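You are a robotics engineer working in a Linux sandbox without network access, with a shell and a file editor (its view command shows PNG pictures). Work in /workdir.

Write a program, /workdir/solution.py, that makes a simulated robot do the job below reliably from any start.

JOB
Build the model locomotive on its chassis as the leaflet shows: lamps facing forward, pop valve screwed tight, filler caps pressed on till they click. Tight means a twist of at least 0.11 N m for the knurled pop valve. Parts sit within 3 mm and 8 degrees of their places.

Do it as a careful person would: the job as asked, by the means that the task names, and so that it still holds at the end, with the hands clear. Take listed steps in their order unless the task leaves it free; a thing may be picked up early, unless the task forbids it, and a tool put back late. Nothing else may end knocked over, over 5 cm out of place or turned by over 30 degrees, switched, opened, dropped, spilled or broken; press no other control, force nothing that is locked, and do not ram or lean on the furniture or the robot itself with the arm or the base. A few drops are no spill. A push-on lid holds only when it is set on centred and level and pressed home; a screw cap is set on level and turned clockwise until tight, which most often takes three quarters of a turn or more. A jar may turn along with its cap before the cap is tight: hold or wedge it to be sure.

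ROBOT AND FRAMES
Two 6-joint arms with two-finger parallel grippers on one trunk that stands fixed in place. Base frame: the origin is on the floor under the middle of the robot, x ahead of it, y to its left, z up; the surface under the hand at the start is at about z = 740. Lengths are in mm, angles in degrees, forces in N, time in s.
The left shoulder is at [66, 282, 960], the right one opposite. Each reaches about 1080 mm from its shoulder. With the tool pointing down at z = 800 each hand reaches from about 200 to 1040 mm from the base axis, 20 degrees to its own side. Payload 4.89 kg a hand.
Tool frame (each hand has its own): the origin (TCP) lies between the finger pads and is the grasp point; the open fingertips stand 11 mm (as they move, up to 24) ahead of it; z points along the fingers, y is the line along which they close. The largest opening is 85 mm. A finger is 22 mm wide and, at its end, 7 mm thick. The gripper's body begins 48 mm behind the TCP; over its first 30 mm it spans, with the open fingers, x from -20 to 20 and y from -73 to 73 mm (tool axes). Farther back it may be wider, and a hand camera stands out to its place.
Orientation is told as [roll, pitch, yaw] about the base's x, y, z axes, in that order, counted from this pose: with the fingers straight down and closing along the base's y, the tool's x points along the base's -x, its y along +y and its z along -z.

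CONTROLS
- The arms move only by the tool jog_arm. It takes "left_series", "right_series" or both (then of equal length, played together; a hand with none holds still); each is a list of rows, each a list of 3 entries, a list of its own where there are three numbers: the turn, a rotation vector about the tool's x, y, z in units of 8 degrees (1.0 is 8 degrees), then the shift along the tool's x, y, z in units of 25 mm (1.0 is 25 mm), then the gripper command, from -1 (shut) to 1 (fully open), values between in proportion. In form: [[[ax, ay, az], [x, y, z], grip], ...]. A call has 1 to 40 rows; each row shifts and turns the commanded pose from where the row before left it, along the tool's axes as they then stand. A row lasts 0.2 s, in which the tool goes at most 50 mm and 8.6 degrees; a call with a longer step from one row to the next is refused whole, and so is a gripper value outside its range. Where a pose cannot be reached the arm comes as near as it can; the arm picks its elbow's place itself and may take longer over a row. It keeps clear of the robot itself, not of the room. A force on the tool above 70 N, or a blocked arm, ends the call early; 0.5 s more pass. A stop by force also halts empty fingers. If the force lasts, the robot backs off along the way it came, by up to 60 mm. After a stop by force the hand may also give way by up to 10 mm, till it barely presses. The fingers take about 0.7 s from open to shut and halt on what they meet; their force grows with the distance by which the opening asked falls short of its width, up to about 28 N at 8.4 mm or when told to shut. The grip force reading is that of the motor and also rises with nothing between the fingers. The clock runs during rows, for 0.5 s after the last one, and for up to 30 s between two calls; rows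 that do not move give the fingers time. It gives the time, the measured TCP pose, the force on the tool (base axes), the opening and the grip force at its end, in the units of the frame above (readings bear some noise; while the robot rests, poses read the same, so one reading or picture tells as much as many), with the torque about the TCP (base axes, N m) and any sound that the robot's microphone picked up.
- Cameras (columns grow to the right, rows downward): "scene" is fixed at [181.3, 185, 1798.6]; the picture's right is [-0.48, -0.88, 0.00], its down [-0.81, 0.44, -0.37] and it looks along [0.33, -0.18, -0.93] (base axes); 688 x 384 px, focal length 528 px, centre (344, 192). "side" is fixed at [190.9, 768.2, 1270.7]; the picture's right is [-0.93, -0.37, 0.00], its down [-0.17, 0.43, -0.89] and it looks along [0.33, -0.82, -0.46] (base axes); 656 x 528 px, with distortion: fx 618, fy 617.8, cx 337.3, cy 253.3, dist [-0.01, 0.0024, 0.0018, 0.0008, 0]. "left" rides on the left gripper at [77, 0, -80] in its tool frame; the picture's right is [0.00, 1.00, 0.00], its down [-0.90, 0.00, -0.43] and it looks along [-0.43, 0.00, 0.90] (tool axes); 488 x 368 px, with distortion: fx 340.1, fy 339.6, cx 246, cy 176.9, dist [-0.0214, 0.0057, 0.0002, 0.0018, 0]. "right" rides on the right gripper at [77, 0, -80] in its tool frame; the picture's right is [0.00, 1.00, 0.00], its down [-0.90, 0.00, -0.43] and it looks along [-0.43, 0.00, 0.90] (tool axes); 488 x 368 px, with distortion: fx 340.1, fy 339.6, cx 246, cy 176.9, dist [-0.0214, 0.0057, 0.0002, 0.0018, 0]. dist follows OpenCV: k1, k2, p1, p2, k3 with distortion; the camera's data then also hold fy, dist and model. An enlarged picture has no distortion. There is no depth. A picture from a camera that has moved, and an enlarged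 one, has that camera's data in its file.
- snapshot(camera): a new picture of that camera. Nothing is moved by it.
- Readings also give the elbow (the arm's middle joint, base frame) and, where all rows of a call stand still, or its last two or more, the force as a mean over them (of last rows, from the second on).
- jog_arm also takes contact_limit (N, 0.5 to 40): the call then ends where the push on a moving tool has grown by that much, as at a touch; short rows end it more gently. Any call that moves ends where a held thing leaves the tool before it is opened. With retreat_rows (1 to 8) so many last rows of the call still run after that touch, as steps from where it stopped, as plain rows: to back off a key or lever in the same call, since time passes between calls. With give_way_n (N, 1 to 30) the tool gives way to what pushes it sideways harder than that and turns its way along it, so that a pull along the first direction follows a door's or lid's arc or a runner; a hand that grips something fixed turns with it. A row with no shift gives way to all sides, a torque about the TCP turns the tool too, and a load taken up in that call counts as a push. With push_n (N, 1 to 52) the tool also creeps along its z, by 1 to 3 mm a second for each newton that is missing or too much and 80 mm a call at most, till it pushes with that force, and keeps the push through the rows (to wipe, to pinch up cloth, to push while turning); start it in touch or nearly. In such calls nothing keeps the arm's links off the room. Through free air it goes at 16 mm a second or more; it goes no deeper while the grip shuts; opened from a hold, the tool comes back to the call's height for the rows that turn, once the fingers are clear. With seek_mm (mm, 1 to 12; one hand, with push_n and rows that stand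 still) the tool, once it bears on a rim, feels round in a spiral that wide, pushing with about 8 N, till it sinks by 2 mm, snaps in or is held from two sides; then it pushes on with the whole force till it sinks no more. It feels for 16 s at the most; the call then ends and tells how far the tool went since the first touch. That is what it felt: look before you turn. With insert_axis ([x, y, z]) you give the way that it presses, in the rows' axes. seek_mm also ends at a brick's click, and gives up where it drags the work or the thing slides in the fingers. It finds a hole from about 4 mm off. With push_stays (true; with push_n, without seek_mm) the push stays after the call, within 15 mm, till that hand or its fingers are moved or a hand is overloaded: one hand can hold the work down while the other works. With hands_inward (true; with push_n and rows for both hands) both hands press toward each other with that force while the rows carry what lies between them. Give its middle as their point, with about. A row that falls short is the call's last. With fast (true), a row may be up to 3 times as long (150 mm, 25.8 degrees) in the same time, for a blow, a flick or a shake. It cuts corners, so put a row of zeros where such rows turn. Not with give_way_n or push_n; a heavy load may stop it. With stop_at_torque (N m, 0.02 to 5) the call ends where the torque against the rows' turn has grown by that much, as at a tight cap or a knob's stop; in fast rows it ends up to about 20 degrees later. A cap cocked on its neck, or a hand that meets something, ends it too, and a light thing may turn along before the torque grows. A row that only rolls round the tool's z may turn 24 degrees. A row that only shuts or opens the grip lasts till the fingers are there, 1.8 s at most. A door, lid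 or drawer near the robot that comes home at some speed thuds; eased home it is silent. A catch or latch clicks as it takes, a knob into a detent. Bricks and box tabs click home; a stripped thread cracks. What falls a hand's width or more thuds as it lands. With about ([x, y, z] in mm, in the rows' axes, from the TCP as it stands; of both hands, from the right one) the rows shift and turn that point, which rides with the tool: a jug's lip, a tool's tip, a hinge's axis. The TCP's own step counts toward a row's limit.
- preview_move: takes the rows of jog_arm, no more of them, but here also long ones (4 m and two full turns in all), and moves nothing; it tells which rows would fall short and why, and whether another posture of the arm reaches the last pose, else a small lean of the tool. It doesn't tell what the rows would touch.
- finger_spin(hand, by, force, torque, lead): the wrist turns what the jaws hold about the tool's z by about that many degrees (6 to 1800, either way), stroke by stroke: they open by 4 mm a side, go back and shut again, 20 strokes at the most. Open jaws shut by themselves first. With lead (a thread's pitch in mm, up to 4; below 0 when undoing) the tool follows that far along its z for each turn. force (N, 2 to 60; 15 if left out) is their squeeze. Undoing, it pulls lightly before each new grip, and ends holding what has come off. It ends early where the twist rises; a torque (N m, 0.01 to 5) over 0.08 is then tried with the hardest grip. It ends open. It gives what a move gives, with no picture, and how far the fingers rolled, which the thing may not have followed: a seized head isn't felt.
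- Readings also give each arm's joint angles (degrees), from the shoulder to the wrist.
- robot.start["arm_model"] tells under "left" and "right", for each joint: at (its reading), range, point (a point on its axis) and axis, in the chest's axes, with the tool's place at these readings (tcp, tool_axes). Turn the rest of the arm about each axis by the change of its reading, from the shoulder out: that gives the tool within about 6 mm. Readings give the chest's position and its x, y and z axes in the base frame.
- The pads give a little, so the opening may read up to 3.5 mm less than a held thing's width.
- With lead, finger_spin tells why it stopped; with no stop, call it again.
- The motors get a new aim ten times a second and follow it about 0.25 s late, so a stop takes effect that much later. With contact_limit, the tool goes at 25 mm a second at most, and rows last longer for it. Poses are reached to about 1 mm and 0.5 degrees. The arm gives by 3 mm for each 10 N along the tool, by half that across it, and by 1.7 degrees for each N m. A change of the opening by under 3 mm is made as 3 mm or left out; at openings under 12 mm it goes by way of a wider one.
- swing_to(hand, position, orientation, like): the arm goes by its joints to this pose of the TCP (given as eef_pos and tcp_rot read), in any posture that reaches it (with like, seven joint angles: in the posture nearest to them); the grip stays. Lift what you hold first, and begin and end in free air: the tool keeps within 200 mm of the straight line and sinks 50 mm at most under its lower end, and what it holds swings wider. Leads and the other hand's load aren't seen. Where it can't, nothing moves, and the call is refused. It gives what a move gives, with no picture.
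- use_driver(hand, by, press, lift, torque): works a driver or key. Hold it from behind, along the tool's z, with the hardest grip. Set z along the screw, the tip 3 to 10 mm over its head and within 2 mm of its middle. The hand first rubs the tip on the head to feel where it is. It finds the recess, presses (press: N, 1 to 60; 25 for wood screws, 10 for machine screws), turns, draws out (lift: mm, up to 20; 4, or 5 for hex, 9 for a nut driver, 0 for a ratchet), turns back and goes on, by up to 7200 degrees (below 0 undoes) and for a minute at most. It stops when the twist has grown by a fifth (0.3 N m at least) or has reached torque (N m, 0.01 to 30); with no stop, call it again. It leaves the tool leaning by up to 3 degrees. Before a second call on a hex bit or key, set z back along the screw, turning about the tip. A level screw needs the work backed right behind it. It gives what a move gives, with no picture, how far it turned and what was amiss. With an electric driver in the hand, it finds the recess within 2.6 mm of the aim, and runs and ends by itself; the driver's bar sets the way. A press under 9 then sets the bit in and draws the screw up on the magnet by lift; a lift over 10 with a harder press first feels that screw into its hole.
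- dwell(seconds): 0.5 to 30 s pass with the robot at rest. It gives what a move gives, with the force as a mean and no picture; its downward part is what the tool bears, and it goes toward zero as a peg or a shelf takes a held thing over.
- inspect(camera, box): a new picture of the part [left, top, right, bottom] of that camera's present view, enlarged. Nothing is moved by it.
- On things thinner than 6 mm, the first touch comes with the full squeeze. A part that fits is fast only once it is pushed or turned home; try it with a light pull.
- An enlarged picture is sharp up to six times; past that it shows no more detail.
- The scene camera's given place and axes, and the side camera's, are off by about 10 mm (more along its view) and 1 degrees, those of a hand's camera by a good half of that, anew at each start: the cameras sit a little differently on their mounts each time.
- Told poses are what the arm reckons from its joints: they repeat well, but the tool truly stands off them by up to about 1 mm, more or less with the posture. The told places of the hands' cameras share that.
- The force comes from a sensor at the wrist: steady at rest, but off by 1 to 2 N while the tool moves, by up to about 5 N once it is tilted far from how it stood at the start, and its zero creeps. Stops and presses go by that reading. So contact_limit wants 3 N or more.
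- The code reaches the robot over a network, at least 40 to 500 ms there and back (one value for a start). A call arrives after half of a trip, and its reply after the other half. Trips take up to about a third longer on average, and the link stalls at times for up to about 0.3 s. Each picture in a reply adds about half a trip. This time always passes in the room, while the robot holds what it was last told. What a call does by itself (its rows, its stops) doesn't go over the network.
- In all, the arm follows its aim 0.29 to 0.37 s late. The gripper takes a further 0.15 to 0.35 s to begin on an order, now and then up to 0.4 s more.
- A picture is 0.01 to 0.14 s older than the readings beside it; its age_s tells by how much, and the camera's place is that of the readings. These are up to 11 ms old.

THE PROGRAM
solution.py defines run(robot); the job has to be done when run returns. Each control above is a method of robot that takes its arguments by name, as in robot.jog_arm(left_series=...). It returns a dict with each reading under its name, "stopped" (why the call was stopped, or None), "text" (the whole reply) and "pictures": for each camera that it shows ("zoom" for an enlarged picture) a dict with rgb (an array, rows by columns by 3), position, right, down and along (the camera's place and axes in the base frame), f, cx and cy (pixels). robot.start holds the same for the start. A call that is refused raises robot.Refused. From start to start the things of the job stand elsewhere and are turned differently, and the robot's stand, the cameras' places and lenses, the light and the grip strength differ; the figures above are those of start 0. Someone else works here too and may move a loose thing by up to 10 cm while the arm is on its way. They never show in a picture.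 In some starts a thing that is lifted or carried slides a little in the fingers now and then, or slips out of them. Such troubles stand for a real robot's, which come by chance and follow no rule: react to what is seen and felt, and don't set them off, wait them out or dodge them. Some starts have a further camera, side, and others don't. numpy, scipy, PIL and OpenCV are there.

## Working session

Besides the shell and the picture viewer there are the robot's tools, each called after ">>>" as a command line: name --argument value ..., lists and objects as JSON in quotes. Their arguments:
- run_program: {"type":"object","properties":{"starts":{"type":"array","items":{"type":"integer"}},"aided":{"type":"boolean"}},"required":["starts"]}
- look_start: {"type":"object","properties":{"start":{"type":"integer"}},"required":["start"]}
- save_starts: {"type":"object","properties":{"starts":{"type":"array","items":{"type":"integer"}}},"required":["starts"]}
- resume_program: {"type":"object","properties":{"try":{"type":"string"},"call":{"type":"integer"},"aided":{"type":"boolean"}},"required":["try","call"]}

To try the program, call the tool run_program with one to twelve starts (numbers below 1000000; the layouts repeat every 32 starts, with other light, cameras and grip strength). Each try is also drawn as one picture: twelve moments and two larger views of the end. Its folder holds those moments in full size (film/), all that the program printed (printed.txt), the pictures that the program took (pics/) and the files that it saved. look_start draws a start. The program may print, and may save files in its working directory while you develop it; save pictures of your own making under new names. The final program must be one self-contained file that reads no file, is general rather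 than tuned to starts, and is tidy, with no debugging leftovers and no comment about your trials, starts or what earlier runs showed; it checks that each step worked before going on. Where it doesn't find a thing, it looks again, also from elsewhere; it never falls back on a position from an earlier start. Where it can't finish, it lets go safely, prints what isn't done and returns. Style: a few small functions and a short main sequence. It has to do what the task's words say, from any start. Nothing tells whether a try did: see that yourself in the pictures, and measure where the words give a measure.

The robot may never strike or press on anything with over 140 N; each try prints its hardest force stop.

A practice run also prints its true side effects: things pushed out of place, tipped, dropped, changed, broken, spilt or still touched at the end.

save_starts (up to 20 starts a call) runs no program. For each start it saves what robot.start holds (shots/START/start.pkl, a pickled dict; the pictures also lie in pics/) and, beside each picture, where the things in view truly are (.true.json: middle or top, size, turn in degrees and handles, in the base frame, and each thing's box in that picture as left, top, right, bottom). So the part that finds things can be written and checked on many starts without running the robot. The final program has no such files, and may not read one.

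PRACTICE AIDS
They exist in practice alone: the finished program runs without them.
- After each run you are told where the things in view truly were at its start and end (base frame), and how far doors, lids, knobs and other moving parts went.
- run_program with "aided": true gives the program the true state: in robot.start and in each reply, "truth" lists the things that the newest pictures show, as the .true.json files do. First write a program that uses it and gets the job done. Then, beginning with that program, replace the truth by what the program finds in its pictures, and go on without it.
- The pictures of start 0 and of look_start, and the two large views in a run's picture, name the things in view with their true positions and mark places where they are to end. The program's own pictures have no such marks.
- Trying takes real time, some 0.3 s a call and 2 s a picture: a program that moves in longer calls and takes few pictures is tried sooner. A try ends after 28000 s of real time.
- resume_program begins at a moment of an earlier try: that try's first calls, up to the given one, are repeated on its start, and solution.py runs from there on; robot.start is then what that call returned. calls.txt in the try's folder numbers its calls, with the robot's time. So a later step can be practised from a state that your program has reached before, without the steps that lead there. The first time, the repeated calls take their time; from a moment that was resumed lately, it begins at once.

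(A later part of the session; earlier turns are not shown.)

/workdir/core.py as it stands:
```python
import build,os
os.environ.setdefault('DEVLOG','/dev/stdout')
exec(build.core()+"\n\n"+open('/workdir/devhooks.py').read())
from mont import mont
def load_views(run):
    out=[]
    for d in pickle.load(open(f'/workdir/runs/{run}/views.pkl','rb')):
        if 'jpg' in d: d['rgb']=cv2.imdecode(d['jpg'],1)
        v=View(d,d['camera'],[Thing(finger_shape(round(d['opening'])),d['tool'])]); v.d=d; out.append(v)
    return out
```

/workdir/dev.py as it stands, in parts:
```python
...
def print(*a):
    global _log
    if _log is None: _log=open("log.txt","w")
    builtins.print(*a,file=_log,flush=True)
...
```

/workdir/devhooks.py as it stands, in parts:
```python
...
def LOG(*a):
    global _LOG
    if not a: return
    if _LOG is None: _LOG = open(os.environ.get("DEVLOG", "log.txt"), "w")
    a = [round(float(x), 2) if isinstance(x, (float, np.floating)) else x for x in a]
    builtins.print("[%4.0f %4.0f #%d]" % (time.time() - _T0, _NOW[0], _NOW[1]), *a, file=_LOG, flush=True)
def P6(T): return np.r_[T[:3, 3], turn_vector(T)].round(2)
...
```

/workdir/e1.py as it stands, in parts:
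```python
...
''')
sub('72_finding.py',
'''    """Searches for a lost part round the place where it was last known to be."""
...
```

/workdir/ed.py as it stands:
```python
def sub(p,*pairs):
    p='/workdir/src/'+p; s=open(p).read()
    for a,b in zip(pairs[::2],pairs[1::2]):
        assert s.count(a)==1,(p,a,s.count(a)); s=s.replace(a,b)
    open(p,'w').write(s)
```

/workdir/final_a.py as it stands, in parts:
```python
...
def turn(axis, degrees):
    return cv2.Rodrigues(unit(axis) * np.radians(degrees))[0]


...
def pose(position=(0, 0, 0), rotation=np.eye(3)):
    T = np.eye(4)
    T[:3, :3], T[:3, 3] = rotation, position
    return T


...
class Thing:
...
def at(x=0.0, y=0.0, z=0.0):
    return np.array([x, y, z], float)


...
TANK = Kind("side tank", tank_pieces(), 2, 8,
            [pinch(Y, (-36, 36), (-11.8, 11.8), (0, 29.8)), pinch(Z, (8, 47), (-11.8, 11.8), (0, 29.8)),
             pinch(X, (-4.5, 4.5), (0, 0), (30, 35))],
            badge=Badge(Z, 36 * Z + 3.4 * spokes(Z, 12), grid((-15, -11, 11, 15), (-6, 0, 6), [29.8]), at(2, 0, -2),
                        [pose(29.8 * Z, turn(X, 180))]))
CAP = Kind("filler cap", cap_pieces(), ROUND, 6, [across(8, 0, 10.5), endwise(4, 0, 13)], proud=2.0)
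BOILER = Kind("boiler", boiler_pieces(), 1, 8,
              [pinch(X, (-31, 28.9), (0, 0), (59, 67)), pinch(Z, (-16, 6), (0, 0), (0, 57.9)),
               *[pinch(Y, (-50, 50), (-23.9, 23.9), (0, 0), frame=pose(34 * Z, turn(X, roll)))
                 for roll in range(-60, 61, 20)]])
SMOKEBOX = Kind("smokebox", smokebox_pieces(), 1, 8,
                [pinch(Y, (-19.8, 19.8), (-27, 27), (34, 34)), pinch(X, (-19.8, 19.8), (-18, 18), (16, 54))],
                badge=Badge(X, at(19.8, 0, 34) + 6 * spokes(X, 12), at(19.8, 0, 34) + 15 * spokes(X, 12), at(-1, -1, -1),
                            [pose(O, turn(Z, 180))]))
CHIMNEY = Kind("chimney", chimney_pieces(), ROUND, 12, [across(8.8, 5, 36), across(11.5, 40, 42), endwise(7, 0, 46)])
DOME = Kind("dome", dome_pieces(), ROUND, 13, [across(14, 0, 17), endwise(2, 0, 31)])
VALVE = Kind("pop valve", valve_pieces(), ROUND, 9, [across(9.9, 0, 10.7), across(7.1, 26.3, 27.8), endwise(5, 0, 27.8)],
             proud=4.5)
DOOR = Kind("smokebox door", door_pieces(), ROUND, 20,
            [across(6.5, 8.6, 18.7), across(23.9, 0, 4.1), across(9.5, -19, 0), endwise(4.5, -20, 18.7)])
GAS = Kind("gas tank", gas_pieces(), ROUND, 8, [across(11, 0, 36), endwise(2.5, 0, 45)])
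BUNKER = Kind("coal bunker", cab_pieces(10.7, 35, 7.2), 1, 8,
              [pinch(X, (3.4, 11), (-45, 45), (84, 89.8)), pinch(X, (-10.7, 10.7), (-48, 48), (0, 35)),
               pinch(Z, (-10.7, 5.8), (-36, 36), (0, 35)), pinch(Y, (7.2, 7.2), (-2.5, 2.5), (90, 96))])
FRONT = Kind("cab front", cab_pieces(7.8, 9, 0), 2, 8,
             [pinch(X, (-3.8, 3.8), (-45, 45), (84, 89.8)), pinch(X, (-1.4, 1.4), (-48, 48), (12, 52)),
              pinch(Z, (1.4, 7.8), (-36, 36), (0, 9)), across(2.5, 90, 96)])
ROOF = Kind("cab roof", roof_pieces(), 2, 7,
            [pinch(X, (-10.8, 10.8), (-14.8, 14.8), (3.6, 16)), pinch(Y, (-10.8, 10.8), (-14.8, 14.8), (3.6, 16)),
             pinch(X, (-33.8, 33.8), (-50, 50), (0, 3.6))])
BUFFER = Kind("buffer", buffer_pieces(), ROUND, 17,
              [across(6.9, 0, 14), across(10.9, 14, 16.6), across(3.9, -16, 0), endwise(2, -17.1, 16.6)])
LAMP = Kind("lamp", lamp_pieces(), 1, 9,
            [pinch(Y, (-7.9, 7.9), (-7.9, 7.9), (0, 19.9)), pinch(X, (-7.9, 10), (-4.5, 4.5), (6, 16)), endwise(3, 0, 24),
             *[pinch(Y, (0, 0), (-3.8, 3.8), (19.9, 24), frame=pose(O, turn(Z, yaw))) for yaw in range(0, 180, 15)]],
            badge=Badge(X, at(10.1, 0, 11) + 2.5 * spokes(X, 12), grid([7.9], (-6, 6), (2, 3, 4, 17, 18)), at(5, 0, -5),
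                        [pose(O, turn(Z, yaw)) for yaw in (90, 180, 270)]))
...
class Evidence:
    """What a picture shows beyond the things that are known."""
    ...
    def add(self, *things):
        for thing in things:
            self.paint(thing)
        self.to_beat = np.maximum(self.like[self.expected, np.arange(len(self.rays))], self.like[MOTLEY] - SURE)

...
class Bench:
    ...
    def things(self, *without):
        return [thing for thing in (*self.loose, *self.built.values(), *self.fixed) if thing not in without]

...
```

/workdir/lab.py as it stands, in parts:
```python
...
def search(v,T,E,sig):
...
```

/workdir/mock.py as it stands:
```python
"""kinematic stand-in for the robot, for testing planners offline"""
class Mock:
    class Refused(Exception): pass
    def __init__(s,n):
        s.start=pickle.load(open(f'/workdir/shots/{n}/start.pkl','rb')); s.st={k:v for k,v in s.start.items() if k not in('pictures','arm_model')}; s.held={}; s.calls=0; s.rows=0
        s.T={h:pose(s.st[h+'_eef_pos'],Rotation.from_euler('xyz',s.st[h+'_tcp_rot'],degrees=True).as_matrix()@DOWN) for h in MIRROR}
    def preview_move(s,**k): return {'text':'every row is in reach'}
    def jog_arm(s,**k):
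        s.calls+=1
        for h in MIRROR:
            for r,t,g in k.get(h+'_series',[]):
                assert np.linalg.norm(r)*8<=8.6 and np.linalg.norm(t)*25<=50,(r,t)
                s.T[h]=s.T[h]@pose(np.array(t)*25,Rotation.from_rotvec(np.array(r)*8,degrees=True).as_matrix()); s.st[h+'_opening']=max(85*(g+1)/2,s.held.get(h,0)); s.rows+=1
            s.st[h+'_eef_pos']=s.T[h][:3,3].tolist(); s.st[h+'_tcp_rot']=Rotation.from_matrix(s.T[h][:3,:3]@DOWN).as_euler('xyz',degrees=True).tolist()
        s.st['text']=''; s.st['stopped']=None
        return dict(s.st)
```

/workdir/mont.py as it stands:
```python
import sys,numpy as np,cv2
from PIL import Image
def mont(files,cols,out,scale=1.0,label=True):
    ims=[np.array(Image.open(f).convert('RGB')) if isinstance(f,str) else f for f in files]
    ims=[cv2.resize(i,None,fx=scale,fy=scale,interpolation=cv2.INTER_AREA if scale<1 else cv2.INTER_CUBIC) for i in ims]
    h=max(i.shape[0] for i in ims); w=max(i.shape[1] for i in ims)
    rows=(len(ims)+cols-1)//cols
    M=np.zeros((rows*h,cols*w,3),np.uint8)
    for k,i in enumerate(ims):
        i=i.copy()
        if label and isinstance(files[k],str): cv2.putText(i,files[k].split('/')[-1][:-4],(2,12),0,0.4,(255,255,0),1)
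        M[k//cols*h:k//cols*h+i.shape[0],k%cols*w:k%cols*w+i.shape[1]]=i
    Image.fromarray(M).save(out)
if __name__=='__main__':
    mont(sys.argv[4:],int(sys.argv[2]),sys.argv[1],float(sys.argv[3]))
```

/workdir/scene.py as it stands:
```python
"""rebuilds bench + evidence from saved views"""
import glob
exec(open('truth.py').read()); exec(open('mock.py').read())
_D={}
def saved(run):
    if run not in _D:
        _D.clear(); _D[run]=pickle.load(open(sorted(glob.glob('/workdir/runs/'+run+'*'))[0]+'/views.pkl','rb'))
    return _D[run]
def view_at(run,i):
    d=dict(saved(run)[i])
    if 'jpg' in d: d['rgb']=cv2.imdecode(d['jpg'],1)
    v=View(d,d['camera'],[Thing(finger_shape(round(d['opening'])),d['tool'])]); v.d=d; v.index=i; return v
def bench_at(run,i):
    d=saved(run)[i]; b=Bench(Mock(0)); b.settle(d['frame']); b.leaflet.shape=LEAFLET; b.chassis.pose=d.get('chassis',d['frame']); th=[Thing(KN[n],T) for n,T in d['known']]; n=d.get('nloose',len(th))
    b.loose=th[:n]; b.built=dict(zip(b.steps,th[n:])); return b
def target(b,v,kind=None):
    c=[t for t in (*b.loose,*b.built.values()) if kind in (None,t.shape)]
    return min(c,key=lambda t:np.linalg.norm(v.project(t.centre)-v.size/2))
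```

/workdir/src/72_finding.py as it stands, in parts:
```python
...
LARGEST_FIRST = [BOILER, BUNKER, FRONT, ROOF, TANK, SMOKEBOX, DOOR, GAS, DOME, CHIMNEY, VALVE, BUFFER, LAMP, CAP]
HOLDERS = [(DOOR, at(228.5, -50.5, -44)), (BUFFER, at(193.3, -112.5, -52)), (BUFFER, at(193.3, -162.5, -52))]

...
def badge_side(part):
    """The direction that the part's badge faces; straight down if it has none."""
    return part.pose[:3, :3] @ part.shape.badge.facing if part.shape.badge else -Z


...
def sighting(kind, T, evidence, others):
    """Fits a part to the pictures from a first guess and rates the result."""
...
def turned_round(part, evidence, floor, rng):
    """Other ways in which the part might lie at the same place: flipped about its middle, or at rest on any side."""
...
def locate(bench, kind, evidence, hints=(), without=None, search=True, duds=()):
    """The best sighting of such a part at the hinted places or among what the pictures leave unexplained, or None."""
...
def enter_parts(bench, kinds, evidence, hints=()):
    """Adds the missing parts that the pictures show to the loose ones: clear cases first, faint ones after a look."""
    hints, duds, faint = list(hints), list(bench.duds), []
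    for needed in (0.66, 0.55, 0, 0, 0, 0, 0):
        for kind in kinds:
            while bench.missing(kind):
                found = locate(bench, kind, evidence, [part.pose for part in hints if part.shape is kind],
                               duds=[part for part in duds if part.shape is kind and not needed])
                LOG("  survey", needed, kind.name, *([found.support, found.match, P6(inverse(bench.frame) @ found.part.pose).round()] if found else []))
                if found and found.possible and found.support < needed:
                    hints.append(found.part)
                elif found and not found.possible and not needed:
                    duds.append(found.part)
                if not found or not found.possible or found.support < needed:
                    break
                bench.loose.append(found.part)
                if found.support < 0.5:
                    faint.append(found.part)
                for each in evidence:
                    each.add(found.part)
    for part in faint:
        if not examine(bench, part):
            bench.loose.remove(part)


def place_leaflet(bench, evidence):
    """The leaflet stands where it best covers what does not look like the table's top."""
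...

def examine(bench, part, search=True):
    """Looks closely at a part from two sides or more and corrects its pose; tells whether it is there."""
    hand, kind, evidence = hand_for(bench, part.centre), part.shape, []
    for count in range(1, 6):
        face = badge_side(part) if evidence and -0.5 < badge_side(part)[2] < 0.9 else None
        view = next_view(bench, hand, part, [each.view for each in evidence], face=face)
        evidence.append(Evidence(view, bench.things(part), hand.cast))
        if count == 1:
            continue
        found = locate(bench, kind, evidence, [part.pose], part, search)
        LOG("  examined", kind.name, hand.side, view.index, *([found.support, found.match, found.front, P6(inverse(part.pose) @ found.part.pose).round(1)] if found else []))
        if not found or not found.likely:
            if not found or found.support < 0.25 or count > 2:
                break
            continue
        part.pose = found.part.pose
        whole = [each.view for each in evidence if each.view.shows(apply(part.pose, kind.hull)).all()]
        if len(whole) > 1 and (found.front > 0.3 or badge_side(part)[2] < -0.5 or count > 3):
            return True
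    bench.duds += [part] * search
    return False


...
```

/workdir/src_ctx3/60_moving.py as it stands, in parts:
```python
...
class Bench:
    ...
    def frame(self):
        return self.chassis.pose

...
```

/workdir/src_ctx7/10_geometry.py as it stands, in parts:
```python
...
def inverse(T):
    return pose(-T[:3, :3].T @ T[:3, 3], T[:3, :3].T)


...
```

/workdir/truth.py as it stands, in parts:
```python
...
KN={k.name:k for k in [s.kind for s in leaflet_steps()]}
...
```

```bash
cd /workdir; grep -n "survey\|examined coal\|examined cab front" runs/035_start80/log.txt | cut -c1-150 | head -70; cat src/20_things.py | sed -n 1,113p | grep -n "def cab_pieces" -A14; grep -n "class Bench" -A75 src/60_moving.py src/50_hand.py | cut -d- -f3- | head -90
```

```text
17:[ 115  148 #90]   survey 0.66 boiler 0.64 0.84 [-355.   62.  -72.    0.    0.   -5.]
18:[ 123  148 #90]   survey 0.66 coal bunker 0.32 0.42 [-351.   69.  -69.    8.   -7.   84.]
19:[ 130  148 #90]   survey 0.66 cab front 0.55 0.82 [-223.  -46.  -71.    0.   -0. -180.]
20:[ 134  148 #90]   survey 0.66 cab roof 0.77 0.75 [ 380. -142.  -72.   -7.    7.  -86.]
21:[ 140  148 #90]   survey 0.66 side tank 0.77 0.97 [-133. -124.  -70.    1.    0.   80.]
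22:[ 145  148 #90]   survey 0.66 side tank 0.75 0.94 [-398.  -37.  -76.    0.   -6.  -15.]
23:[ 156  148 #90]   survey 0.66 smokebox 0.66 0.62 [195.  21. -72.   1.   0. -10.]
24:[ 159  148 #90]   survey 0.66 smokebox door 0.67 0.41 [ 236. -108.  -53.  -49.  -39. -106.]
25:[ 165  148 #90]   survey 0.66 gas tank 0.59 0.63 [202.  89. -72.   1.   1.   8.]
26:[ 170  148 #90]   survey 0.66 dome 0.63 0.92 [ 264.   72.  -72.    2.   -4. -158.]
27:[ 177  148 #90]   survey 0.66 chimney 0.3 0.51 [ 183.   13.  -41. -134.  -45.  -79.]
28:[ 182  148 #90]   survey 0.66 pop valve 0.74 0.9 [ 44. -81. -62.  79. -62.  82.]
29:[ 187  148 #90]   survey 0.66 buffer 0.7 0.55 [ -68. -163.  -64.   77.   16.   12.]
30:[ 192  148 #90]   survey 0.66 buffer 0.71 0.46 [  78. -140.  -65.   31. -107.  136.]
31:[ 200  148 #90]   survey 0.66 lamp 0.64 0.36 [160. -94. -72.   2.  -2. 171.]
32:[ 205  148 #90]   survey 0.66 filler cap 0.77 0.91 [-28. -94. -72.   3.   3.  30.]
33:[ 210  148 #90]   survey 0.66 filler cap 0.43 0.96 [260.  67. -72.  -1.  -0.  75.]
34:[ 222  148 #90]   survey 0.55 boiler 0.64 0.86 [-355.   61.  -72.    0.   -1.   -6.]
35:[ 231  148 #90]   survey 0.55 coal bunker 0.31 0.63 [-222.  -38.  -65.    5.   -6.    2.]
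36:[ 238  148 #90]   survey 0.55 cab front 0.55 0.82 [-223.  -46.  -71.    0.   -0. -180.]
37:[ 248  148 #90]   survey 0.55 smokebox 0.66 0.62 [195.  21. -72.   1.   0. -10.]
38:[ 253  148 #90]   survey 0.55 gas tank 0.63 0.78 [202.  89. -72.   1.   0.  73.]
39:[ 256  148 #90]   survey 0.55 dome 0.63 0.92 [ 264.   72.  -72.    2.   -4. -158.]
40:[ 258  148 #90]   survey 0.55 chimney 0.93 0.31 [419. 110. -81.  -0.  -0. 150.]
41:[ 264  148 #90]   survey 0.55 lamp 0.64 0.36 [160. -94. -72.   2.  -2. 171.]
42:[ 269  148 #90]   survey 0.55 lamp 0.68 0.75 [  3.  87. -71.  10.  12. 160.]
43:[ 272  148 #90]   survey 0.55 filler cap 0.67 0.8 [-83. -95. -70.  -1.   4. -32.]
44:[ 278  148 #90]   survey 0 coal bunker 0.35 0.64 [-225.  -45.  -71.    0.   -2.   -0.]
45:[ 287  148 #90]   survey 0 cab front 0.47 0.68 [-307.  -39.  -70.   -8.    0. -180.]
46:[ 308  197 #98]   examined coal bunker left 45 0.54 0.54 0.0 [-3.3 -0.6 -0.7 -0.   1.8  0.1]
47:[ 320  208 #104]   examined cab front left 47 0.52 0.61 0.0 [ -4.6   4.8  -1.8   4.4   0.6 179.9]
240:[1021 1229 #540]   examined coal bunker left 139 0.52 0.57 0.0 [-0.3  0.3 -0.2  0.1  0.4 -0. ]
261:[1105 1340 #585]   examined coal bunker left 148 0.24 -0.04 0.0 [-2.6 -0.2  0.6  1.4  3.2  1. ]
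262:[1114 1349 #591]   examined coal bunker left 150 0.4 0.46 0.0 [19.5  0.5  1.3 -0.5  8.6 -1.1]
263:[1120 1358 #594]   examined coal bunker left 151 0.22 0.86 0.0 [ 146.8 -116.3  -42.6  111.1   46.7  -90.5]
265:[1131 1370 #606]   survey 0.66 coal bunker 0.42 0.92 [-305.  -52.  -68.  -26.  -10.  176.]
266:[1133 1370 #606]   survey 0.66 cab front 0.51 0.78 [-301.  -45.  -71.    1.    1.    0.]
267:[1136 1370 #606]   survey 0.55 coal bunker 0.46 0.92 [-306.  -52.  -71.   23.   -2. -178.]
268:[1140 1370 #606]   survey 0.55 cab front 0.51 0.78 [-301.  -45.  -71.    1.    1.   -0.]
269:[1144 1370 #606]   survey 0 coal bunker 0.47 0.92 [-306.  -51.  -72.   23.   -4. -177.]
270:[1147 1370 #606]   survey 0 cab front 0.61 0.19 [-303.  -52.  -77.   -1.   -1. -180.]
271:[1155 1396 #612]   examined coal bunker left 161 0.49 0.16 0.0 [  1.1  -6.4   2.  -31.    4.2 175.8]
272:[1160 1406 #615]   examined coal bunker left 162 0.67 0.16 0.0 [ 0.9  0.  -0.9  0.1 -5.2  0.1]
273:[1165 1413 #618]   examined coal bunker left 163 0.67 0.11 0.0 [-0.1  0.   0.1 -0.   0.  -0. ]
274:[1170 1422 #624]   examined coal bunker left 165 0.73 0.09 0.0 [-1.  -0.2 -0.5 -0.1  0.2  0.1]
283:[1210 1481 #648]   examined coal bunker left 169 0.19 0.15 0.0 [-2.2 -2.7 -2.1 -2.1  1.6  0.1]
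284:[1216 1490 #654]   examined coal bunker left 171 0.66 0.81 0.0 [-0.5  0.1 -0.1  0.6 -0.3  0.2]
299:[1257 1561 #692]   examined coal bunker left 179 0.17 -0.41 0.0 [-1.7  0.6 -2.7  0.2  0.5  0. ]
300:[1265 1571 #698]   examined coal bunker left 181 0.72 0.74 0.0 [ 0.7 -0.6 -0.2 -0.3 -0.6  0.7]
315:[1313 1654 #737]   examined coal bunker left 189 0.25 -0.66 0.0 [-3.9 10.4 -6.9  0.1 -4.9 -0.2]
316:[1321 1664 #743]   examined coal bunker left 191 0.69 0.82 0.0 [-0.5 -0.4 -0.8 -0.4 -0.3 -0. ]
331:[1368 1737 #782]   examined coal bunker left 199 0.16 -0.45 0.0 [-1.4  1.5 -1.3  0.6  0.8  0. ]
332:[1374 1746 #788]   examined coal bunker left 201 0.74 0.74 0.0 [ 0.2 -0.2 -0.3 -0.2 -0.6  0.2]
347:[1424 1831 #827]   examined coal bunker left 209 0.25 -0.5 0.0 [  9.    6.    5.5   0.4 -15.1  -0.5]
348:[1430 1841 #833]   examined coal bunker left 211 0.69 0.82 0.0 [ 0.3  0.3 -0.2 -0.2 -0.2  0. ]
363:[1488 1943 #875]   examined coal bunker right 219 0.26 0.25 0.0 [-2.3  1.5  1.4 -0.7  0.5 -0.2]
364:[1492 1948 #878]   examined coal bunker right 220 0.26 0.21 0.0 [-2.4  1.7  1.3  3.1  0.6  0.7]
365:[1499 1960 #884]   examined coal bunker right 222 0.73 0.8 0.0 [ 0.5  0.   0.   0.2 -0.  -0. ]
380:[1592 2109 #965]   survey 0.66 coal bunker 0.83 0.83 [320.  60. -71.   1.  -0.  90.]
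381:[1597 2109 #965]   survey 0.66 cab front 0.33 0.36 [ -74.   18.   18.    3.    4. -151.]
382:[1599 2109 #965]   survey 0.66 cab roof 0.81 0.78 [ 380. -142.  -72.   -7.    7.  -86.]
383:[1601 2109 #965]   survey 0.66 buffer 0.64 0.42 [  78. -140.  -64.   55.   62.  -60.]
384:[1603 2109 #965]   survey 0.66 lamp 0.66 0.33 [160. -94. -72.   0.  -2. 172.]
385:[1606 2109 #965]   survey 0.55 cab front 0.35 0.58 [-82.  38.  43.  14.   8.  21.]
386:[1608 2109 #965]   survey 0.55 buffer 0.65 0.41 [  78. -140.  -64.   55.   63.  -60.]
387:[1610 2109 #965]   survey 0.55 buffer 0.59 0.24 [ -69. -163.  -64.   77.   17.   13.]
388:[1613 2109 #965]   survey 0.55 lamp 0.63 0.33 [160. -95. -72.  -0.   0. 170.]
389:[1616 2109 #965]   survey 0.55 lamp 0.69 0.73 [  5.  88. -71.   1.   7. 161.]
390:[1620 2109 #965]   survey 0 cab front 0.37 0.58 [-81.  41.  49.  14.   9.  21.]
391:[1634 2151 #971]   examined cab front left 260 0.23 0.45 0.0 [ 17.8  -2.6 -48.   40.7 -65.2  72.5]
75:def cab_pieces(depth, height, middle):
76-    pieces = (box(GREEN, (-depth, depth), (-48.9, 48.9), (0, height))
77-              + box(GREEN, (middle - 1.4, middle + 1.4), (-48.9, 48.9), (height, 84))
78-              + box(GREEN, (middle - 3.8, middle + 3.8), (-48.9, 48.9), (84, 89.8))
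79-              + stub(STEEL, at(middle), 89.8, 97, 2.5))
80-    for face, y, radius in grid([-1.5, 1.5], [-30.3, 30.3], [9.2, 11.1]):
81-        pieces += ring(at(middle + face, y, 66), X, radius)
82-    return pieces
83-
84-
85-def roof_pieces():
86-    pieces = box(SLATE, (-33.8, 33.8), (-52.2, 52.2), (0, 3.6)) + box(SLATE, (-10.8, 10.8), (-14.8, 14.8), (3.6, 15.9))
87-    for side in (-1, 1):
88-        pieces += ring(at(22 * side, 0, 3.7), Z, 3.7)
89-    return pieces
src/60_moving.py:9:class Bench:
    """All that is known of the workplace."""

    def __init__(self, robot):
        self.robot = robot
        self.hands = [Hand(robot, side) for side in ("right", "left")]
        self.steps = leaflet_steps()
        self.frame = self.chassis = None            # where the chassis stood at first, and the chassis now
        self.fixed, self.leaflet = [TRUNK], None
        self.loose, self.lost, self.built = [], [], {}
        self.duds = []                              # supposed parts that a close look did not bear out
        self.moves = 0                              # how often parts were rearranged for the step in hand
        self.begun = None                           # the last step to whose place a part was brought
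        self.jostled = False                        # whether the chassis may have been pushed since it was seen
        self.rng = np.random.default_rng(0)

    def settle(self, frame):
        self.frame, self.chassis, self.leaflet = frame, Thing(CHASSIS, frame), Thing(LEAFLET_RANGE, frame @ LEAFLET_FOOT)
        self.fixed = [self.chassis, TRUNK, self.leaflet, *[Thing(thing.shape, frame) for thing in SURROUNDINGS]]

    def move_chassis(self, T):
        motion = T @ inverse(self.chassis.pose)
        for thing in (self.chassis, *self.built.values()):
            thing.pose = motion @ thing.pose

    def seat(self, step):
        return self.chassis.pose @ step.place

    def missing(self, kind):
        """How many parts of this kind are neither built in nor known to lie somewhere."""
        known = sum(part.shape is kind for part in (*self.loose, *self.built.values()))
        return max(sum(step.kind is kind for step in self.steps) - known, 0)

    def lose(self, part):
        self.loose.remove(part)
        self.lost.append(part)

    def things(self, *without):
        return [thing for thing in (*self.loose, *self.built.values(), *self.fixed) if thing not in without]

    def floor(self, points):
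        """The height of the mat or the table under the points."""
        local = apply(inverse(self.frame), points)
        (left, right), (near, far) = MAT_SPANS
        on_mat = (left < local[..., 0]) & (local[..., 0] < right) & (near < local[..., 1]) & (local[..., 1] < far)
        return self.frame[2, 3] + np.where(on_mat, MAT_TOP, TABLE_TOP)


def gaps(T, balls, things, plenty=12.0):
    """How far each of the balls (centre, radius), given in the frame T, is from the nearest of the things."""
    middle, half = (balls[:, :3].max(0) + balls[:, :3].min(0)) / 2, np.ptp(balls[:, :3], axis=0) / 2 + balls[:, 3].max()
    back, least = inverse(T), np.full(len(balls), plenty)
    for thing in things:
        shape, relative = thing.shape, back @ thing.pose
        offset, spread = apply(relative, shape.centre) - middle, np.abs(relative[:3, :3])
        if max(np.max(np.abs(offset) - half - spread @ shape.half),
               np.max(np.abs(offset @ relative[:3, :3]) - shape.half - half @ spread)) < plenty:
            local = (balls[:, :3] - relative[:3, 3]) @ relative[:3, :3]
            outside = np.abs(local - shape.centre) - shape.half
            near = np.maximum(np.maximum(outside[:, 0], outside[:, 1]), outside[:, 2]) - balls[:, 3] < least
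            least[near] = np.minimum(least[near], shape.distance(local[near]) - balls[near, 3])
    return least


def room(T, balls, things, plenty=12.0):
    return gaps(T, balls, things, plenty).min()


@lru_cache(maxsize=None)
def balls_of(shape):
    cloud = np.vstack([shape.hull[::2], shape.cloud[::len(shape.cloud) // 500 + 1]])
    return np.c_[cloud, np.zeros(len(cloud))]


def rest_pose(side):
    return pose(at(150, -850, 1100) * MIRROR[side], DOWN)
```

```bash
cd /workdir; export OMP_NUM_THREADS=1 OPENBLAS_NUM_THREADS=1 DEVLOG=/tmp/x.log; cat vw.py; O=1 C=3 S=1 python3 vw.py 035_start80 44 45 46 47 138 139
```

```text
"""vw.py RUN idx... : pictures (with O=1 overlays of known parts) """
import sys
from core import *
exec(open('truth.py').read())
import glob
run=sorted(glob.glob('runs/'+sys.argv[1]+'*'))[0]; D=pickle.load(open(run+'/views.pkl','rb')); ims=[]
for i in sys.argv[2:]:
    d=D[int(i)]
    if 'jpg' in d: d['rgb']=cv2.imdecode(d['jpg'],1)
    v=View(d,d['camera'],[Thing(finger_shape(round(d['opening'])),d['tool'])])
    th=[Thing(KN[n],T) for n,T in d['known']]+([Thing(CHASSIS,d['chassis'])] if 'chassis' in d else [])
    im=overlay(v,[t for t in th if v.shows(t.centre,-200)],1,th) if os.environ.get('O') else v.rgb.copy()
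    cv2.putText(im,i,(2,14),0,0.5,(255,255,0),1); ims.append(im)
mont(ims,int(os.environ.get('C',4)),'v/a.png',float(os.environ.get('S',0.8)))
```

View /workdir/v/a.png

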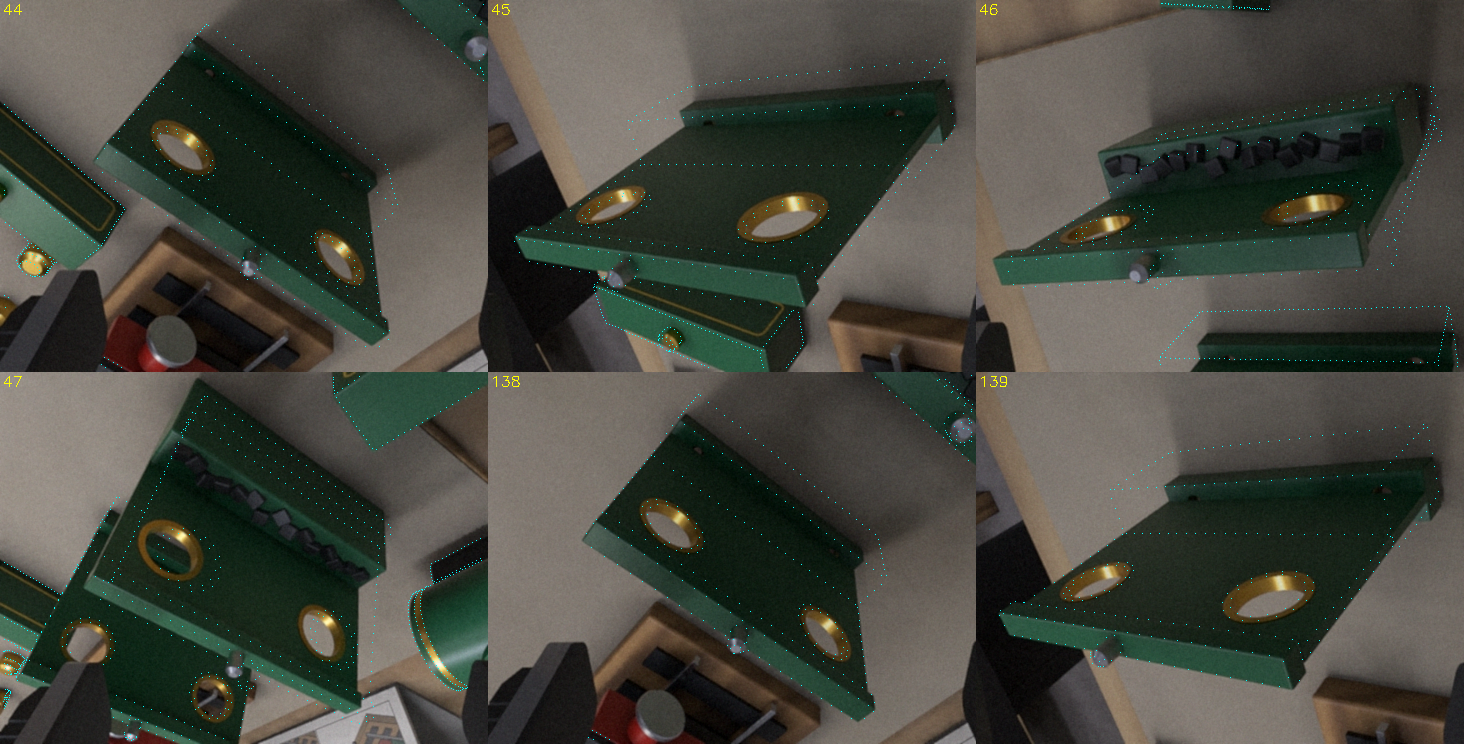

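```bash
cd /workdir; export OMP_NUM_THREADS=1 OPENBLAS_NUM_THREADS=1 DEVLOG=/tmp/x.log; cat > t60.py <<'E'
"""how well do wrong kinds fit in close views?"""
import sys,re
from core import *
exec(open('scene.py').read())
groups=[[BOILER,BUNKER,FRONT,TANK],[SMOKEBOX,DOOR,CHIMNEY,BUFFER,LAMP,ROOF],[DOME,VALVE,CAP,GAS]]
for run in sys.argv[1:]:
    done=set()
    for l in open(sorted(glob.glob('runs/'+run+'*'))[0]+'/log.txt'):
        m=re.search(r'examined ([a-z ]+?) (left|right) (\d+) ([\d.]+) (-?[\d.]+)',l)
        if not m or m[1] in done or float(m[4])<0.5: continue
        done.add(m[1]); i=int(m[3]); kind=KN[m[1]]
        vs=[view_at(run,i-1),view_at(run,i)]; b=bench_at(run,i); part=target(b,vs[1],kind)
        ev=[Evidence(v,b.things(part),v.d['cast']) for v in vs]
        own=locate(b,kind,ev,[part.pose],part,True); out=[]
        for g in groups:
            for other in g if kind in g else []:
                if other is kind: continue
                f=locate(b,other,ev,[],part,True)
                if f and np.linalg.norm(f.part.centre-own.part.centre)<kind.radius and f.support>0.33:
                    out.append('%s %.2f/%.2f m%.2f%s'%(other.name,f.support,f.match,f.merit/own.merit,'!' if f.likely else ''))
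        print(run,i,kind.name,'%.2f/%.2f'%(own.support,own.match),'|',' ; '.join(out),flush=True)
E
(timeout 560 python3 t60.py 035_start80 034_start48 > /tmp/a.txt 2>&1 &); timeout 560 python3 t60.py 035_start71 035_start65 > /tmp/b.txt 2>&1; sleep 5; cat /tmp/a.txt /tmp/b.txt
```

```text
035_start80 45 coal bunker 0.54/0.55 | cab front 0.73/0.78 m2.12! ; side tank 0.47/0.81 m0.49!
035_start80 47 cab front 0.52/0.61 | coal bunker 0.44/0.57 m0.73 ; side tank 0.57/0.81 m0.64!
035_start80 49 side tank 0.91/0.98 | 
035_start80 63 filler cap 0.84/0.91 | 
035_start80 81 boiler 0.78/0.93 | side tank 0.39/0.86 m0.11
035_start80 88 smokebox 0.73/0.17 | 
035_start80 95 chimney 0.80/0.36 | 
035_start80 102 dome 0.85/0.98 | 
035_start80 109 pop valve 0.81/0.96 | dome 0.39/0.01 m0.07 ; filler cap 0.62/0.89 m0.26!
035_start80 123 smokebox door 0.78/0.45 | 
035_start80 132 gas tank 0.81/0.90 | 
034_start48 77 side tank 0.82/0.96 | 
034_start48 97 filler cap 0.86/0.92 | 
034_start48 128 boiler 0.78/0.89 | side tank 0.42/0.88 m0.12
034_start48 135 smokebox 0.66/0.28 | 
034_start48 142 chimney 0.78/0.37 | 
034_start48 149 dome 0.70/0.96 | 
034_start48 156 pop valve 0.79/0.95 | filler cap 0.55/0.92 m0.23!
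034_start48 183 smokebox door 0.55/0.56 | 
034_start48 192 gas tank 0.73/0.88 | 
034_start48 199 coal bunker 0.72/0.73 | cab front 0.34/0.57 m0.18 ; side tank 0.46/0.82 m0.19!
034_start48 206 cab front 0.76/0.83 | coal bunker 0.47/0.76 m0.39! ; side tank 0.50/0.79 m0.23!
034_start48 213 cab roof 0.74/0.64 | 
034_start48 220 buffer 0.77/0.68 | 
034_start48 238 lamp 0.75/0.66 | 
035_start71 45 side tank 0.91/0.96 | 
035_start71 59 filler cap 0.60/0.94 | 
035_start71 77 boiler 0.66/0.86 | side tank 0.40/0.82 m0.13
035_start71 84 smokebox 0.59/0.76 | 
035_start71 97 chimney 0.63/0.62 | 
035_start71 104 dome 0.70/0.98 | 
035_start71 111 pop valve 0.66/0.96 | filler cap 0.58/0.99 m0.38!
035_start71 129 smokebox door 0.65/0.13 | 
035_start71 138 gas tank 0.63/0.55 | 
035_start71 145 coal bunker 0.64/0.72 | cab front 0.51/0.68 m0.52! ; side tank 0.34/0.76 m0.10
035_start71 154 cab front 0.73/0.85 | coal bunker 0.47/0.71 m0.39! ; side tank 0.41/0.67 m0.17
035_start71 161 cab roof 0.67/0.55 | 
035_start71 168 buffer 0.66/0.63 | 
035_start71 190 lamp 0.61/0.23 | 
035_start65 79 side tank 0.89/0.94 | 
035_start65 93 filler cap 0.89/0.98 | 
035_start65 111 boiler 0.75/0.93 | 
035_start65 118 smokebox 0.61/0.53 | 
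035_start65 125 chimney 0.79/0.68 | 
035_start65 132 dome 0.68/0.93 | 
035_start65 139 pop valve 0.76/0.89 | filler cap 0.49/0.85 m0.20!
035_start65 157 smokebox door 0.72/0.55 | 
035_start65 170 gas tank 0.85/0.97 | 
035_start65 177 coal bunker 0.71/0.71 | side tank 0.45/0.80 m0.20!
035_start65 184 cab front 0.76/0.80 | coal bunker 0.51/0.63 m0.41! ; side tank 0.38/0.66 m0.11
035_start65 191 cab roof 0.69/0.80 | 
035_start65 198 buffer 0.74/0.76 | 
035_start65 216 lamp 0.68/0.51 | 
```

```bash
cd /workdir; export OMP_NUM_THREADS=1 OPENBLAS_NUM_THREADS=1 DEVLOG=/tmp/x.log; cat > t61.py <<'E'
from core import *
exec(open('scene.py').read())
run='035_start80'
D=saved(run); print([(i,d['by'] if d['by']=='overlook' else d['by'][-3],d['side'][0]) for i,d in enumerate(D[:46])][10:])
b=bench_at(run,44); b.loose=[t for t in b.loose if t.shape not in (BUNKER,FRONT)]
for name,idx in (('survey',range(12,44)),('close',(46,47))):
    vs=[view_at(run,i) for i in idx]
    ev=[Evidence(v,b.things(),v.d['cast']) for v in vs]
    for yaw in (0,180):
        for x in (-310,-307,-304,-300):
            s=sighting(BUNKER,b.frame@pose(at(x,-47,-71.5),turn(Z,yaw)),ev,b.things())
            print(name,yaw,x,'%.2f %.2f m%.0f'%(s.support,s.match,s.merit),P6(inverse(b.frame)@s.part.pose))
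    for k in range(4):
        s=locate(b,BUNKER,ev); print(name,'search %.2f %.2f m%.0f'%(s.support,s.match,s.merit),P6(inverse(b.frame)@s.part.pose))
print(BUNKER.rests.shape,[r[2,:3].round(2) for r in BUNKER.rests]); print([r[2,:3].round(2) for r in FRONT.rests])
E
python3 t61.py
```

```text
[(10, 'get_bearings', 'l'), (11, 'get_bearings', 'l'), (12, 'overlook', 'l'), (13, 'overlook', 'l'), (14, 'overlook', 'l'), (15, 'overlook', 'l'), (16, 'overlook', 'l'), (17, 'overlook', 'l'), (18, 'overlook', 'l'), (19, 'overlook', 'l'), (20, 'overlook', 'l'), (21, 'overlook', 'l'), (22, 'overlook', 'l'), (23, 'overlook', 'l'), (24, 'overlook', 'l'), (25, 'overlook', 'l'), (26, 'overlook', 'l'), (27, 'overlook', 'l'), (28, 'overlook', 'r'), (29, 'overlook', 'r'), (30, 'overlook', 'r'), (31, 'overlook', 'r'), (32, 'overlook', 'r'), (33, 'overlook', 'r'), (34, 'overlook', 'r'), (35, 'overlook', 'r'), (36, 'overlook', 'r'), (37, 'overlook', 'r'), (38, 'overlook', 'r'), (39, 'overlook', 'r'), (40, 'overlook', 'r'), (41, 'overlook', 'r'), (42, 'overlook', 'r'), (43, 'overlook', 'r'), (44, 'examine', 'l'), (45, 'examine', 'l')]
survey 0 -310 0.47 0.78 m6644 [-307.47  -47.78  -70.83   -1.48   -0.75    0.95]
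survey 0 -307 0.53 0.77 m8822 [-306.97  -46.95  -69.24   -0.22   -0.09   -0.44]
survey 0 -304 0.53 0.72 m8186 [-302.77  -45.46  -70.63    0.11   -2.61    0.1 ]
survey 0 -300 0.30 0.29 m1617 [-300.9   -47.42  -71.69   -0.89    1.3    -0.31]
survey 180 -310 0.43 0.61 m3758 [-307.13  -47.69  -69.83    3.49   -2.9  -179.07]
survey 180 -307 0.42 0.56 m3670 [-306.87  -47.01  -69.45   -0.8     0.87  179.3 ]
survey 180 -304 0.43 0.54 m4043 [-307.26  -47.35  -69.16   -3.76   -1.76 -179.54]
survey 180 -300 0.34 0.48 m2184 [-300.43  -47.65  -71.09   -0.48   -0.23 -179.73]
survey search 0.31 0.53 m4789 [-225.39  -55.69  -70.69   -0.48   -2.28   -0.06]
survey search 0.41 0.62 m9505 [-227.33  -45.62  -72.38    0.16   -2.14    0.76]
survey search 0.29 0.61 m4556 [-222.17  -38.36  -64.69    4.29   -4.91    0.71]
survey search 0.30 0.56 m3786 [-221.77   -7.94  -19.98   93.8    -5.88   -2.91]
close 0 -310 0.57 0.79 m25286 [-306.86  -45.32  -70.71    0.44   -1.21    0.59]
close 0 -307 0.72 0.80 m42397 [-307.07  -45.61  -71.39   -0.12   -0.17    0.04]
close 0 -304 0.55 0.79 m23299 [-305.17  -44.36  -72.69    1.08   -0.48    1.89]
close 0 -300 0.32 0.63 m7263 [-300.69  -45.39  -71.05    0.82    0.55    0.99]
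close 180 -310 0.38 0.60 m7286 [-307.33  -44.96  -69.84    3.42    2.36 -179.77]
close 180 -307 0.40 0.62 m8740 [-306.34  -45.49  -72.18    0.74    1.03 -179.07]
close 180 -304 0.41 0.63 m10321 [-307.85  -45.2   -69.95   -4.47    1.25 -179.09]
close 180 -300 0.39 0.66 m9088 [-300.    -45.27  -72.01    0.13    0.73 -179.89]
close search 0.32 0.47 m11603 [-311.2   -54.78  -58.52  -95.09    7.32 -144.87]
close search 0.29 0.58 m6304 [-274.    -90.57  -45.17  -79.57   53.86   53.85]
close search 0.33 0.52 m7735 [-222.93  -39.82  -46.51  136.83    6.26 -115.84]
close search 0.41 0.63 m11485 [-231.57  -32.32  -58.52 -121.25    1.64 -127.91]
(5, 4, 4) [array([-1.,  0.,  0.]), array([1., 0., 0.]), array([0., 0., 1.]), array([ 0., -1.,  0.]), array([0., 1., 0.])]
[array([ 1.  ,  0.  , -0.05]), array([0., 0., 1.]), array([0., 1., 0.])]
```

```bash
cd /workdir; export OMP_NUM_THREADS=1 OPENBLAS_NUM_THREADS=1 DEVLOG=/tmp/x.log; cp -r src src_ctx11; python3 - <<'E'
from ed import sub
sub('72_finding.py',
'''HOLDERS = [''','''LOOK_ALIKES = {BUNKER: [FRONT], FRONT: [BUNKER], TANK: [BUNKER, FRONT], CAP: [VALVE, DOME]}
HOLDERS = [''',
'''    for needed in (0.66, 0.55, 0, 0, 0, 0, 0):''','''    for needed in (0.66, 0.55, 0.45, 0, 0, 0, 0):''',
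'''if part.shape is kind and not needed])''','''if part.shape is kind and needed < 0.5])''',
'''                if found.support < 0.5:
''','''                if found.support < (0.55 if kind in LOOK_ALIKES else 0.5):
''',
'''def examine(bench, part, search=True):''','''def is_mistaken(bench, found, evidence, without):
    """Whether a part of another kind fits the same spot much better; if so, that one is entered."""
    others, part = bench.things(without), found.part
    for kind in LOOK_ALIKES.get(part.shape, ()):
        if found.support < 0.66 and all(built.shape is not kind for built in bench.built.values()):
            places = [part.pose @ pose(at(x), turn(Z, yaw)) for x, yaw in ((7.2, 0), (-7.2, 0), (7.2, 180))]
            places += turned_round(Thing(kind, part.pose), evidence, bench.floor, bench.rng)
            rival = max((sighting(kind, T, evidence, others) for T in places), key=lambda s: s.merit)
            LOG("  rival", kind.name, rival.support, rival.match, rival.merit / found.merit)
            if rival.support > found.support - 0.05 and rival.merit > 1.3 * found.merit:
                bench.loose.append(rival.part)
                return True
    return False


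def examine(bench, part, search=True):''',
'''            continue
        part.pose = found.part.pose
''','''            continue
        if search and is_mistaken(bench, found, evidence, part):
            break
        part.pose = found.part.pose
''')
E
cat > t62.py <<'E'
"""rival test: right and wrong identities"""
import sys,re
from core import *
exec(open('scene.py').read())
import builtins
LOGS=[]
import core
for run in sys.argv[1:]:
    done=set()
    for l in open(sorted(glob.glob('runs/'+run+'*'))[0]+'/log.txt'):
        m=re.search(r'examined ([a-z ]+?) (left|right) (\d+) ([\d.]+) (-?[\d.]+)',l)
        if not m or m[1] in done or float(m[4])<0.5: continue
        done.add(m[1]); i=int(m[3]); kind=KN[m[1]]
        if kind not in (BUNKER,FRONT,TANK,CAP,VALVE,DOME): continue
        vs=[view_at(run,i-1),view_at(run,i)]; b=bench_at(run,i); part=target(b,vs[1],kind); b.fixed+=list(b.built.values()); b.built={}
        ev=[Evidence(v,b.things(part),v.d['cast']) for v in vs]
        out=[]; loose=list(b.loose)
        for other in [k for k in LOOK_ALIKES if k is kind or kind in LOOK_ALIKES[k]]:
            f=locate(b,other,ev,[part.pose],part,True)
            if f and f.likely:
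                s=f.support; f.support=min(s,0.659)
                t=time.time(); r=is_mistaken(b,f,ev,part); out.append('%s %.2f -> %s (%.0fs)'%(other.name,s,b.loose[-1].shape.name if r else 'kept',time.time()-t)); b.loose=list(loose)
        print(run,i,kind.name,'|',' ; '.join(out),flush=True)
E
(timeout 560 python3 t62.py 035_start80 034_start48 034_start49 032_start100 > /tmp/a.txt 2>&1 &); timeout 560 python3 t62.py 035_start71 035_start65 035_start99 034_start81 > /tmp/b.txt 2>&1; sleep 5; cat /tmp/a.txt /tmp/b.txt
```

```text
035_start80 45 coal bunker | coal bunker 0.54 -> cab front (1s) ; cab front 0.45 -> kept (1s) ; side tank 0.48 -> kept (2s)
035_start80 47 cab front | cab front 0.50 -> coal bunker (1s) ; side tank 0.54 -> coal bunker (1s)
035_start80 49 side tank | side tank 0.91 -> kept (2s)
035_start80 63 filler cap | filler cap 0.84 -> kept (1s)
035_start80 102 dome | 
035_start80 109 pop valve | filler cap 0.60 -> pop valve (1s)
034_start48 77 side tank | side tank 0.82 -> kept (2s)
034_start48 97 filler cap | filler cap 0.86 -> kept (1s)
034_start48 149 dome | 
034_start48 156 pop valve | filler cap 0.55 -> pop valve (1s)
034_start48 199 coal bunker | coal bunker 0.72 -> kept (1s) ; side tank 0.61 -> coal bunker (1s)
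034_start48 206 cab front | coal bunker 0.56 -> cab front (1s) ; cab front 0.76 -> kept (1s) ; side tank 0.49 -> cab front (1s)
034_start49 45 side tank | side tank 0.79 -> kept (3s)
034_start49 63 filler cap | filler cap 0.82 -> kept (1s)
034_start49 108 dome | 
034_start49 115 pop valve | filler cap 0.54 -> kept (1s)
034_start49 162 coal bunker | coal bunker 0.73 -> kept (1s) ; cab front 0.49 -> coal bunker (1s)
034_start49 169 cab front | cab front 0.64 -> kept (1s)
032_start100 51 side tank | side tank 0.84 -> kept (2s)
032_start100 65 filler cap | filler cap 0.87 -> kept (1s)
032_start100 104 dome | 
032_start100 111 pop valve | filler cap 0.51 -> pop valve (0s)
032_start100 163 coal bunker | coal bunker 0.73 -> kept (1s) ; cab front 0.51 -> coal bunker (1s) ; side tank 0.46 -> coal bunker (1s)
032_start100 170 cab front | coal bunker 0.50 -> cab front (1s) ; cab front 0.78 -> kept (1s)
035_start71 45 side tank | side tank 0.91 -> kept (2s)
035_start71 59 filler cap | filler cap 0.60 -> kept (1s)
035_start71 104 dome | 
035_start71 111 pop valve | filler cap 0.55 -> pop valve (1s)
035_start71 145 coal bunker | coal bunker 0.64 -> kept (1s) ; cab front 0.52 -> coal bunker (1s)
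035_start71 154 cab front | cab front 0.73 -> kept (1s)
035_start65 79 side tank | side tank 0.89 -> kept (2s)
035_start65 93 filler cap | filler cap 0.89 -> kept (1s)
035_start65 132 dome | 
035_start65 139 pop valve | filler cap 0.48 -> pop valve (0s)
035_start65 177 coal bunker | coal bunker 0.71 -> kept (1s) ; side tank 0.45 -> coal bunker (1s)
035_start65 184 cab front | cab front 0.76 -> kept (1s)
035_start99 51 side tank | side tank 0.82 -> kept (2s)
035_start99 65 filler cap | filler cap 0.86 -> kept (1s)
035_start99 104 dome | 
035_start99 111 pop valve | filler cap 0.61 -> pop valve (0s)
035_start99 158 coal bunker | coal bunker 0.70 -> kept (1s) ; cab front 0.52 -> coal bunker (1s) ; side tank 0.53 -> kept (2s)
035_start99 165 cab front | coal bunker 0.56 -> cab front (1s) ; cab front 0.73 -> kept (1s) ; side tank 0.46 -> cab front (1s)
034_start81 45 side tank | side tank 0.91 -> kept (3s)
034_start81 64 filler cap | filler cap 0.86 -> kept (1s)
034_start81 107 dome | 
034_start81 114 pop valve | filler cap 0.57 -> pop valve (1s)
034_start81 148 coal bunker | coal bunker 0.71 -> kept (2s) ; side tank 0.52 -> kept (2s)
034_start81 155 cab front | coal bunker 0.53 -> cab front (1s) ; cab front 0.81 -> kept (1s)
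```

```bash
cd /workdir; export OMP_NUM_THREADS=1 OPENBLAS_NUM_THREADS=1 DEVLOG=/tmp/x.log; python3 - <<'E'
from ed import sub
sub('72_finding.py',
'''        if len(whole) > 1 and (found.front > 0.3 or badge_side(part)[2] < -0.5 or count > 3):
''','''        clear = found.support > 0.55 and (found.front > 0.3 or badge_side(part)[2] < -0.5)
        if len(whole) > 1 and (clear or count > 3):
''')
E
cat > t63.py <<'E'
"""replay of the first survey, green kinds only"""
import sys
from core import *
exec(open('scene.py').read())
def examine(b,p,search=True): p.faint=True; return True
enter_parts.__globals__['examine']=examine
for run in sys.argv[2:]:
    D=saved(run); idx=[i for i,d in enumerate(D[:60]) if d['by']=='overlook'][:32]
    vs=[view_at(run,i) for i in idx]
    for seed in range(int(sys.argv[1])):
        b=bench_at(run,idx[-1]+1); b.loose=[]; b.rng=np.random.default_rng(seed)
        ev=[Evidence(v,b.things(b.leaflet),v.d['cast']) for v in vs]; place_leaflet(b,ev); t=time.time()
        enter_parts(b,[BOILER,BUNKER,FRONT,TANK],ev)
        print(run,seed,'%.0fs'%(time.time()-t),' ; '.join('%s%s %s'%(p.shape.name[:6],'?'*hasattr(p,'faint'),P6(inverse(b.frame)@p.pose).round().astype(int).tolist()) for p in b.loose if p.shape in (BUNKER,FRONT)),flush=True)
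E
(timeout 570 python3 t63.py 5 035_start80 > /tmp/a.txt 2>&1 &); timeout 570 python3 t63.py 2 035_start71 035_start65 035_start99 > /tmp/b.txt 2>&1; sleep 5; cat /tmp/a.txt /tmp/b.txt
```

```text
035_start80 0 27s cab fr? [-222, -46, -70, 0, -1, -180] ; coal b [-307, -45, -69, 0, 0, 0]
035_start80 1 28s cab fr? [-223, -46, -71, 0, 0, -180] ; coal b? [-307, -47, -69, 0, 0, 0]
035_start80 2 33s cab fr? [-223, -46, -71, 0, 0, -180] ; coal b? [-307, -47, -69, -2, 0, 0]
035_start71 0 12s coal b [-308, -46, -70, 0, 0, -1] ; cab fr [-223, -46, -71, 0, 0, 0]
035_start71 1 16s cab fr [-223, -46, -71, 0, 0, 0] ; coal b [-308, -46, -70, 0, 0, -1]
035_start65 0 13s cab fr [-222, -47, -71, 0, 0, 0] ; coal b [-307, -46, -71, 0, 0, 0]
035_start65 1 10s coal b [-307, -46, -71, 0, 0, 0] ; cab fr [-222, -47, -71, 0, 0, 180]
035_start99 0 25s cab fr [-223, -46, -73, 0, 0, 0] ; coal b [-308, -46, -71, 0, 0, 0]
035_start99 1 24s cab fr [-223, -46, -73, 0, 0, 0] ; coal b [-308, -46, -71, 0, 0, 0]
```

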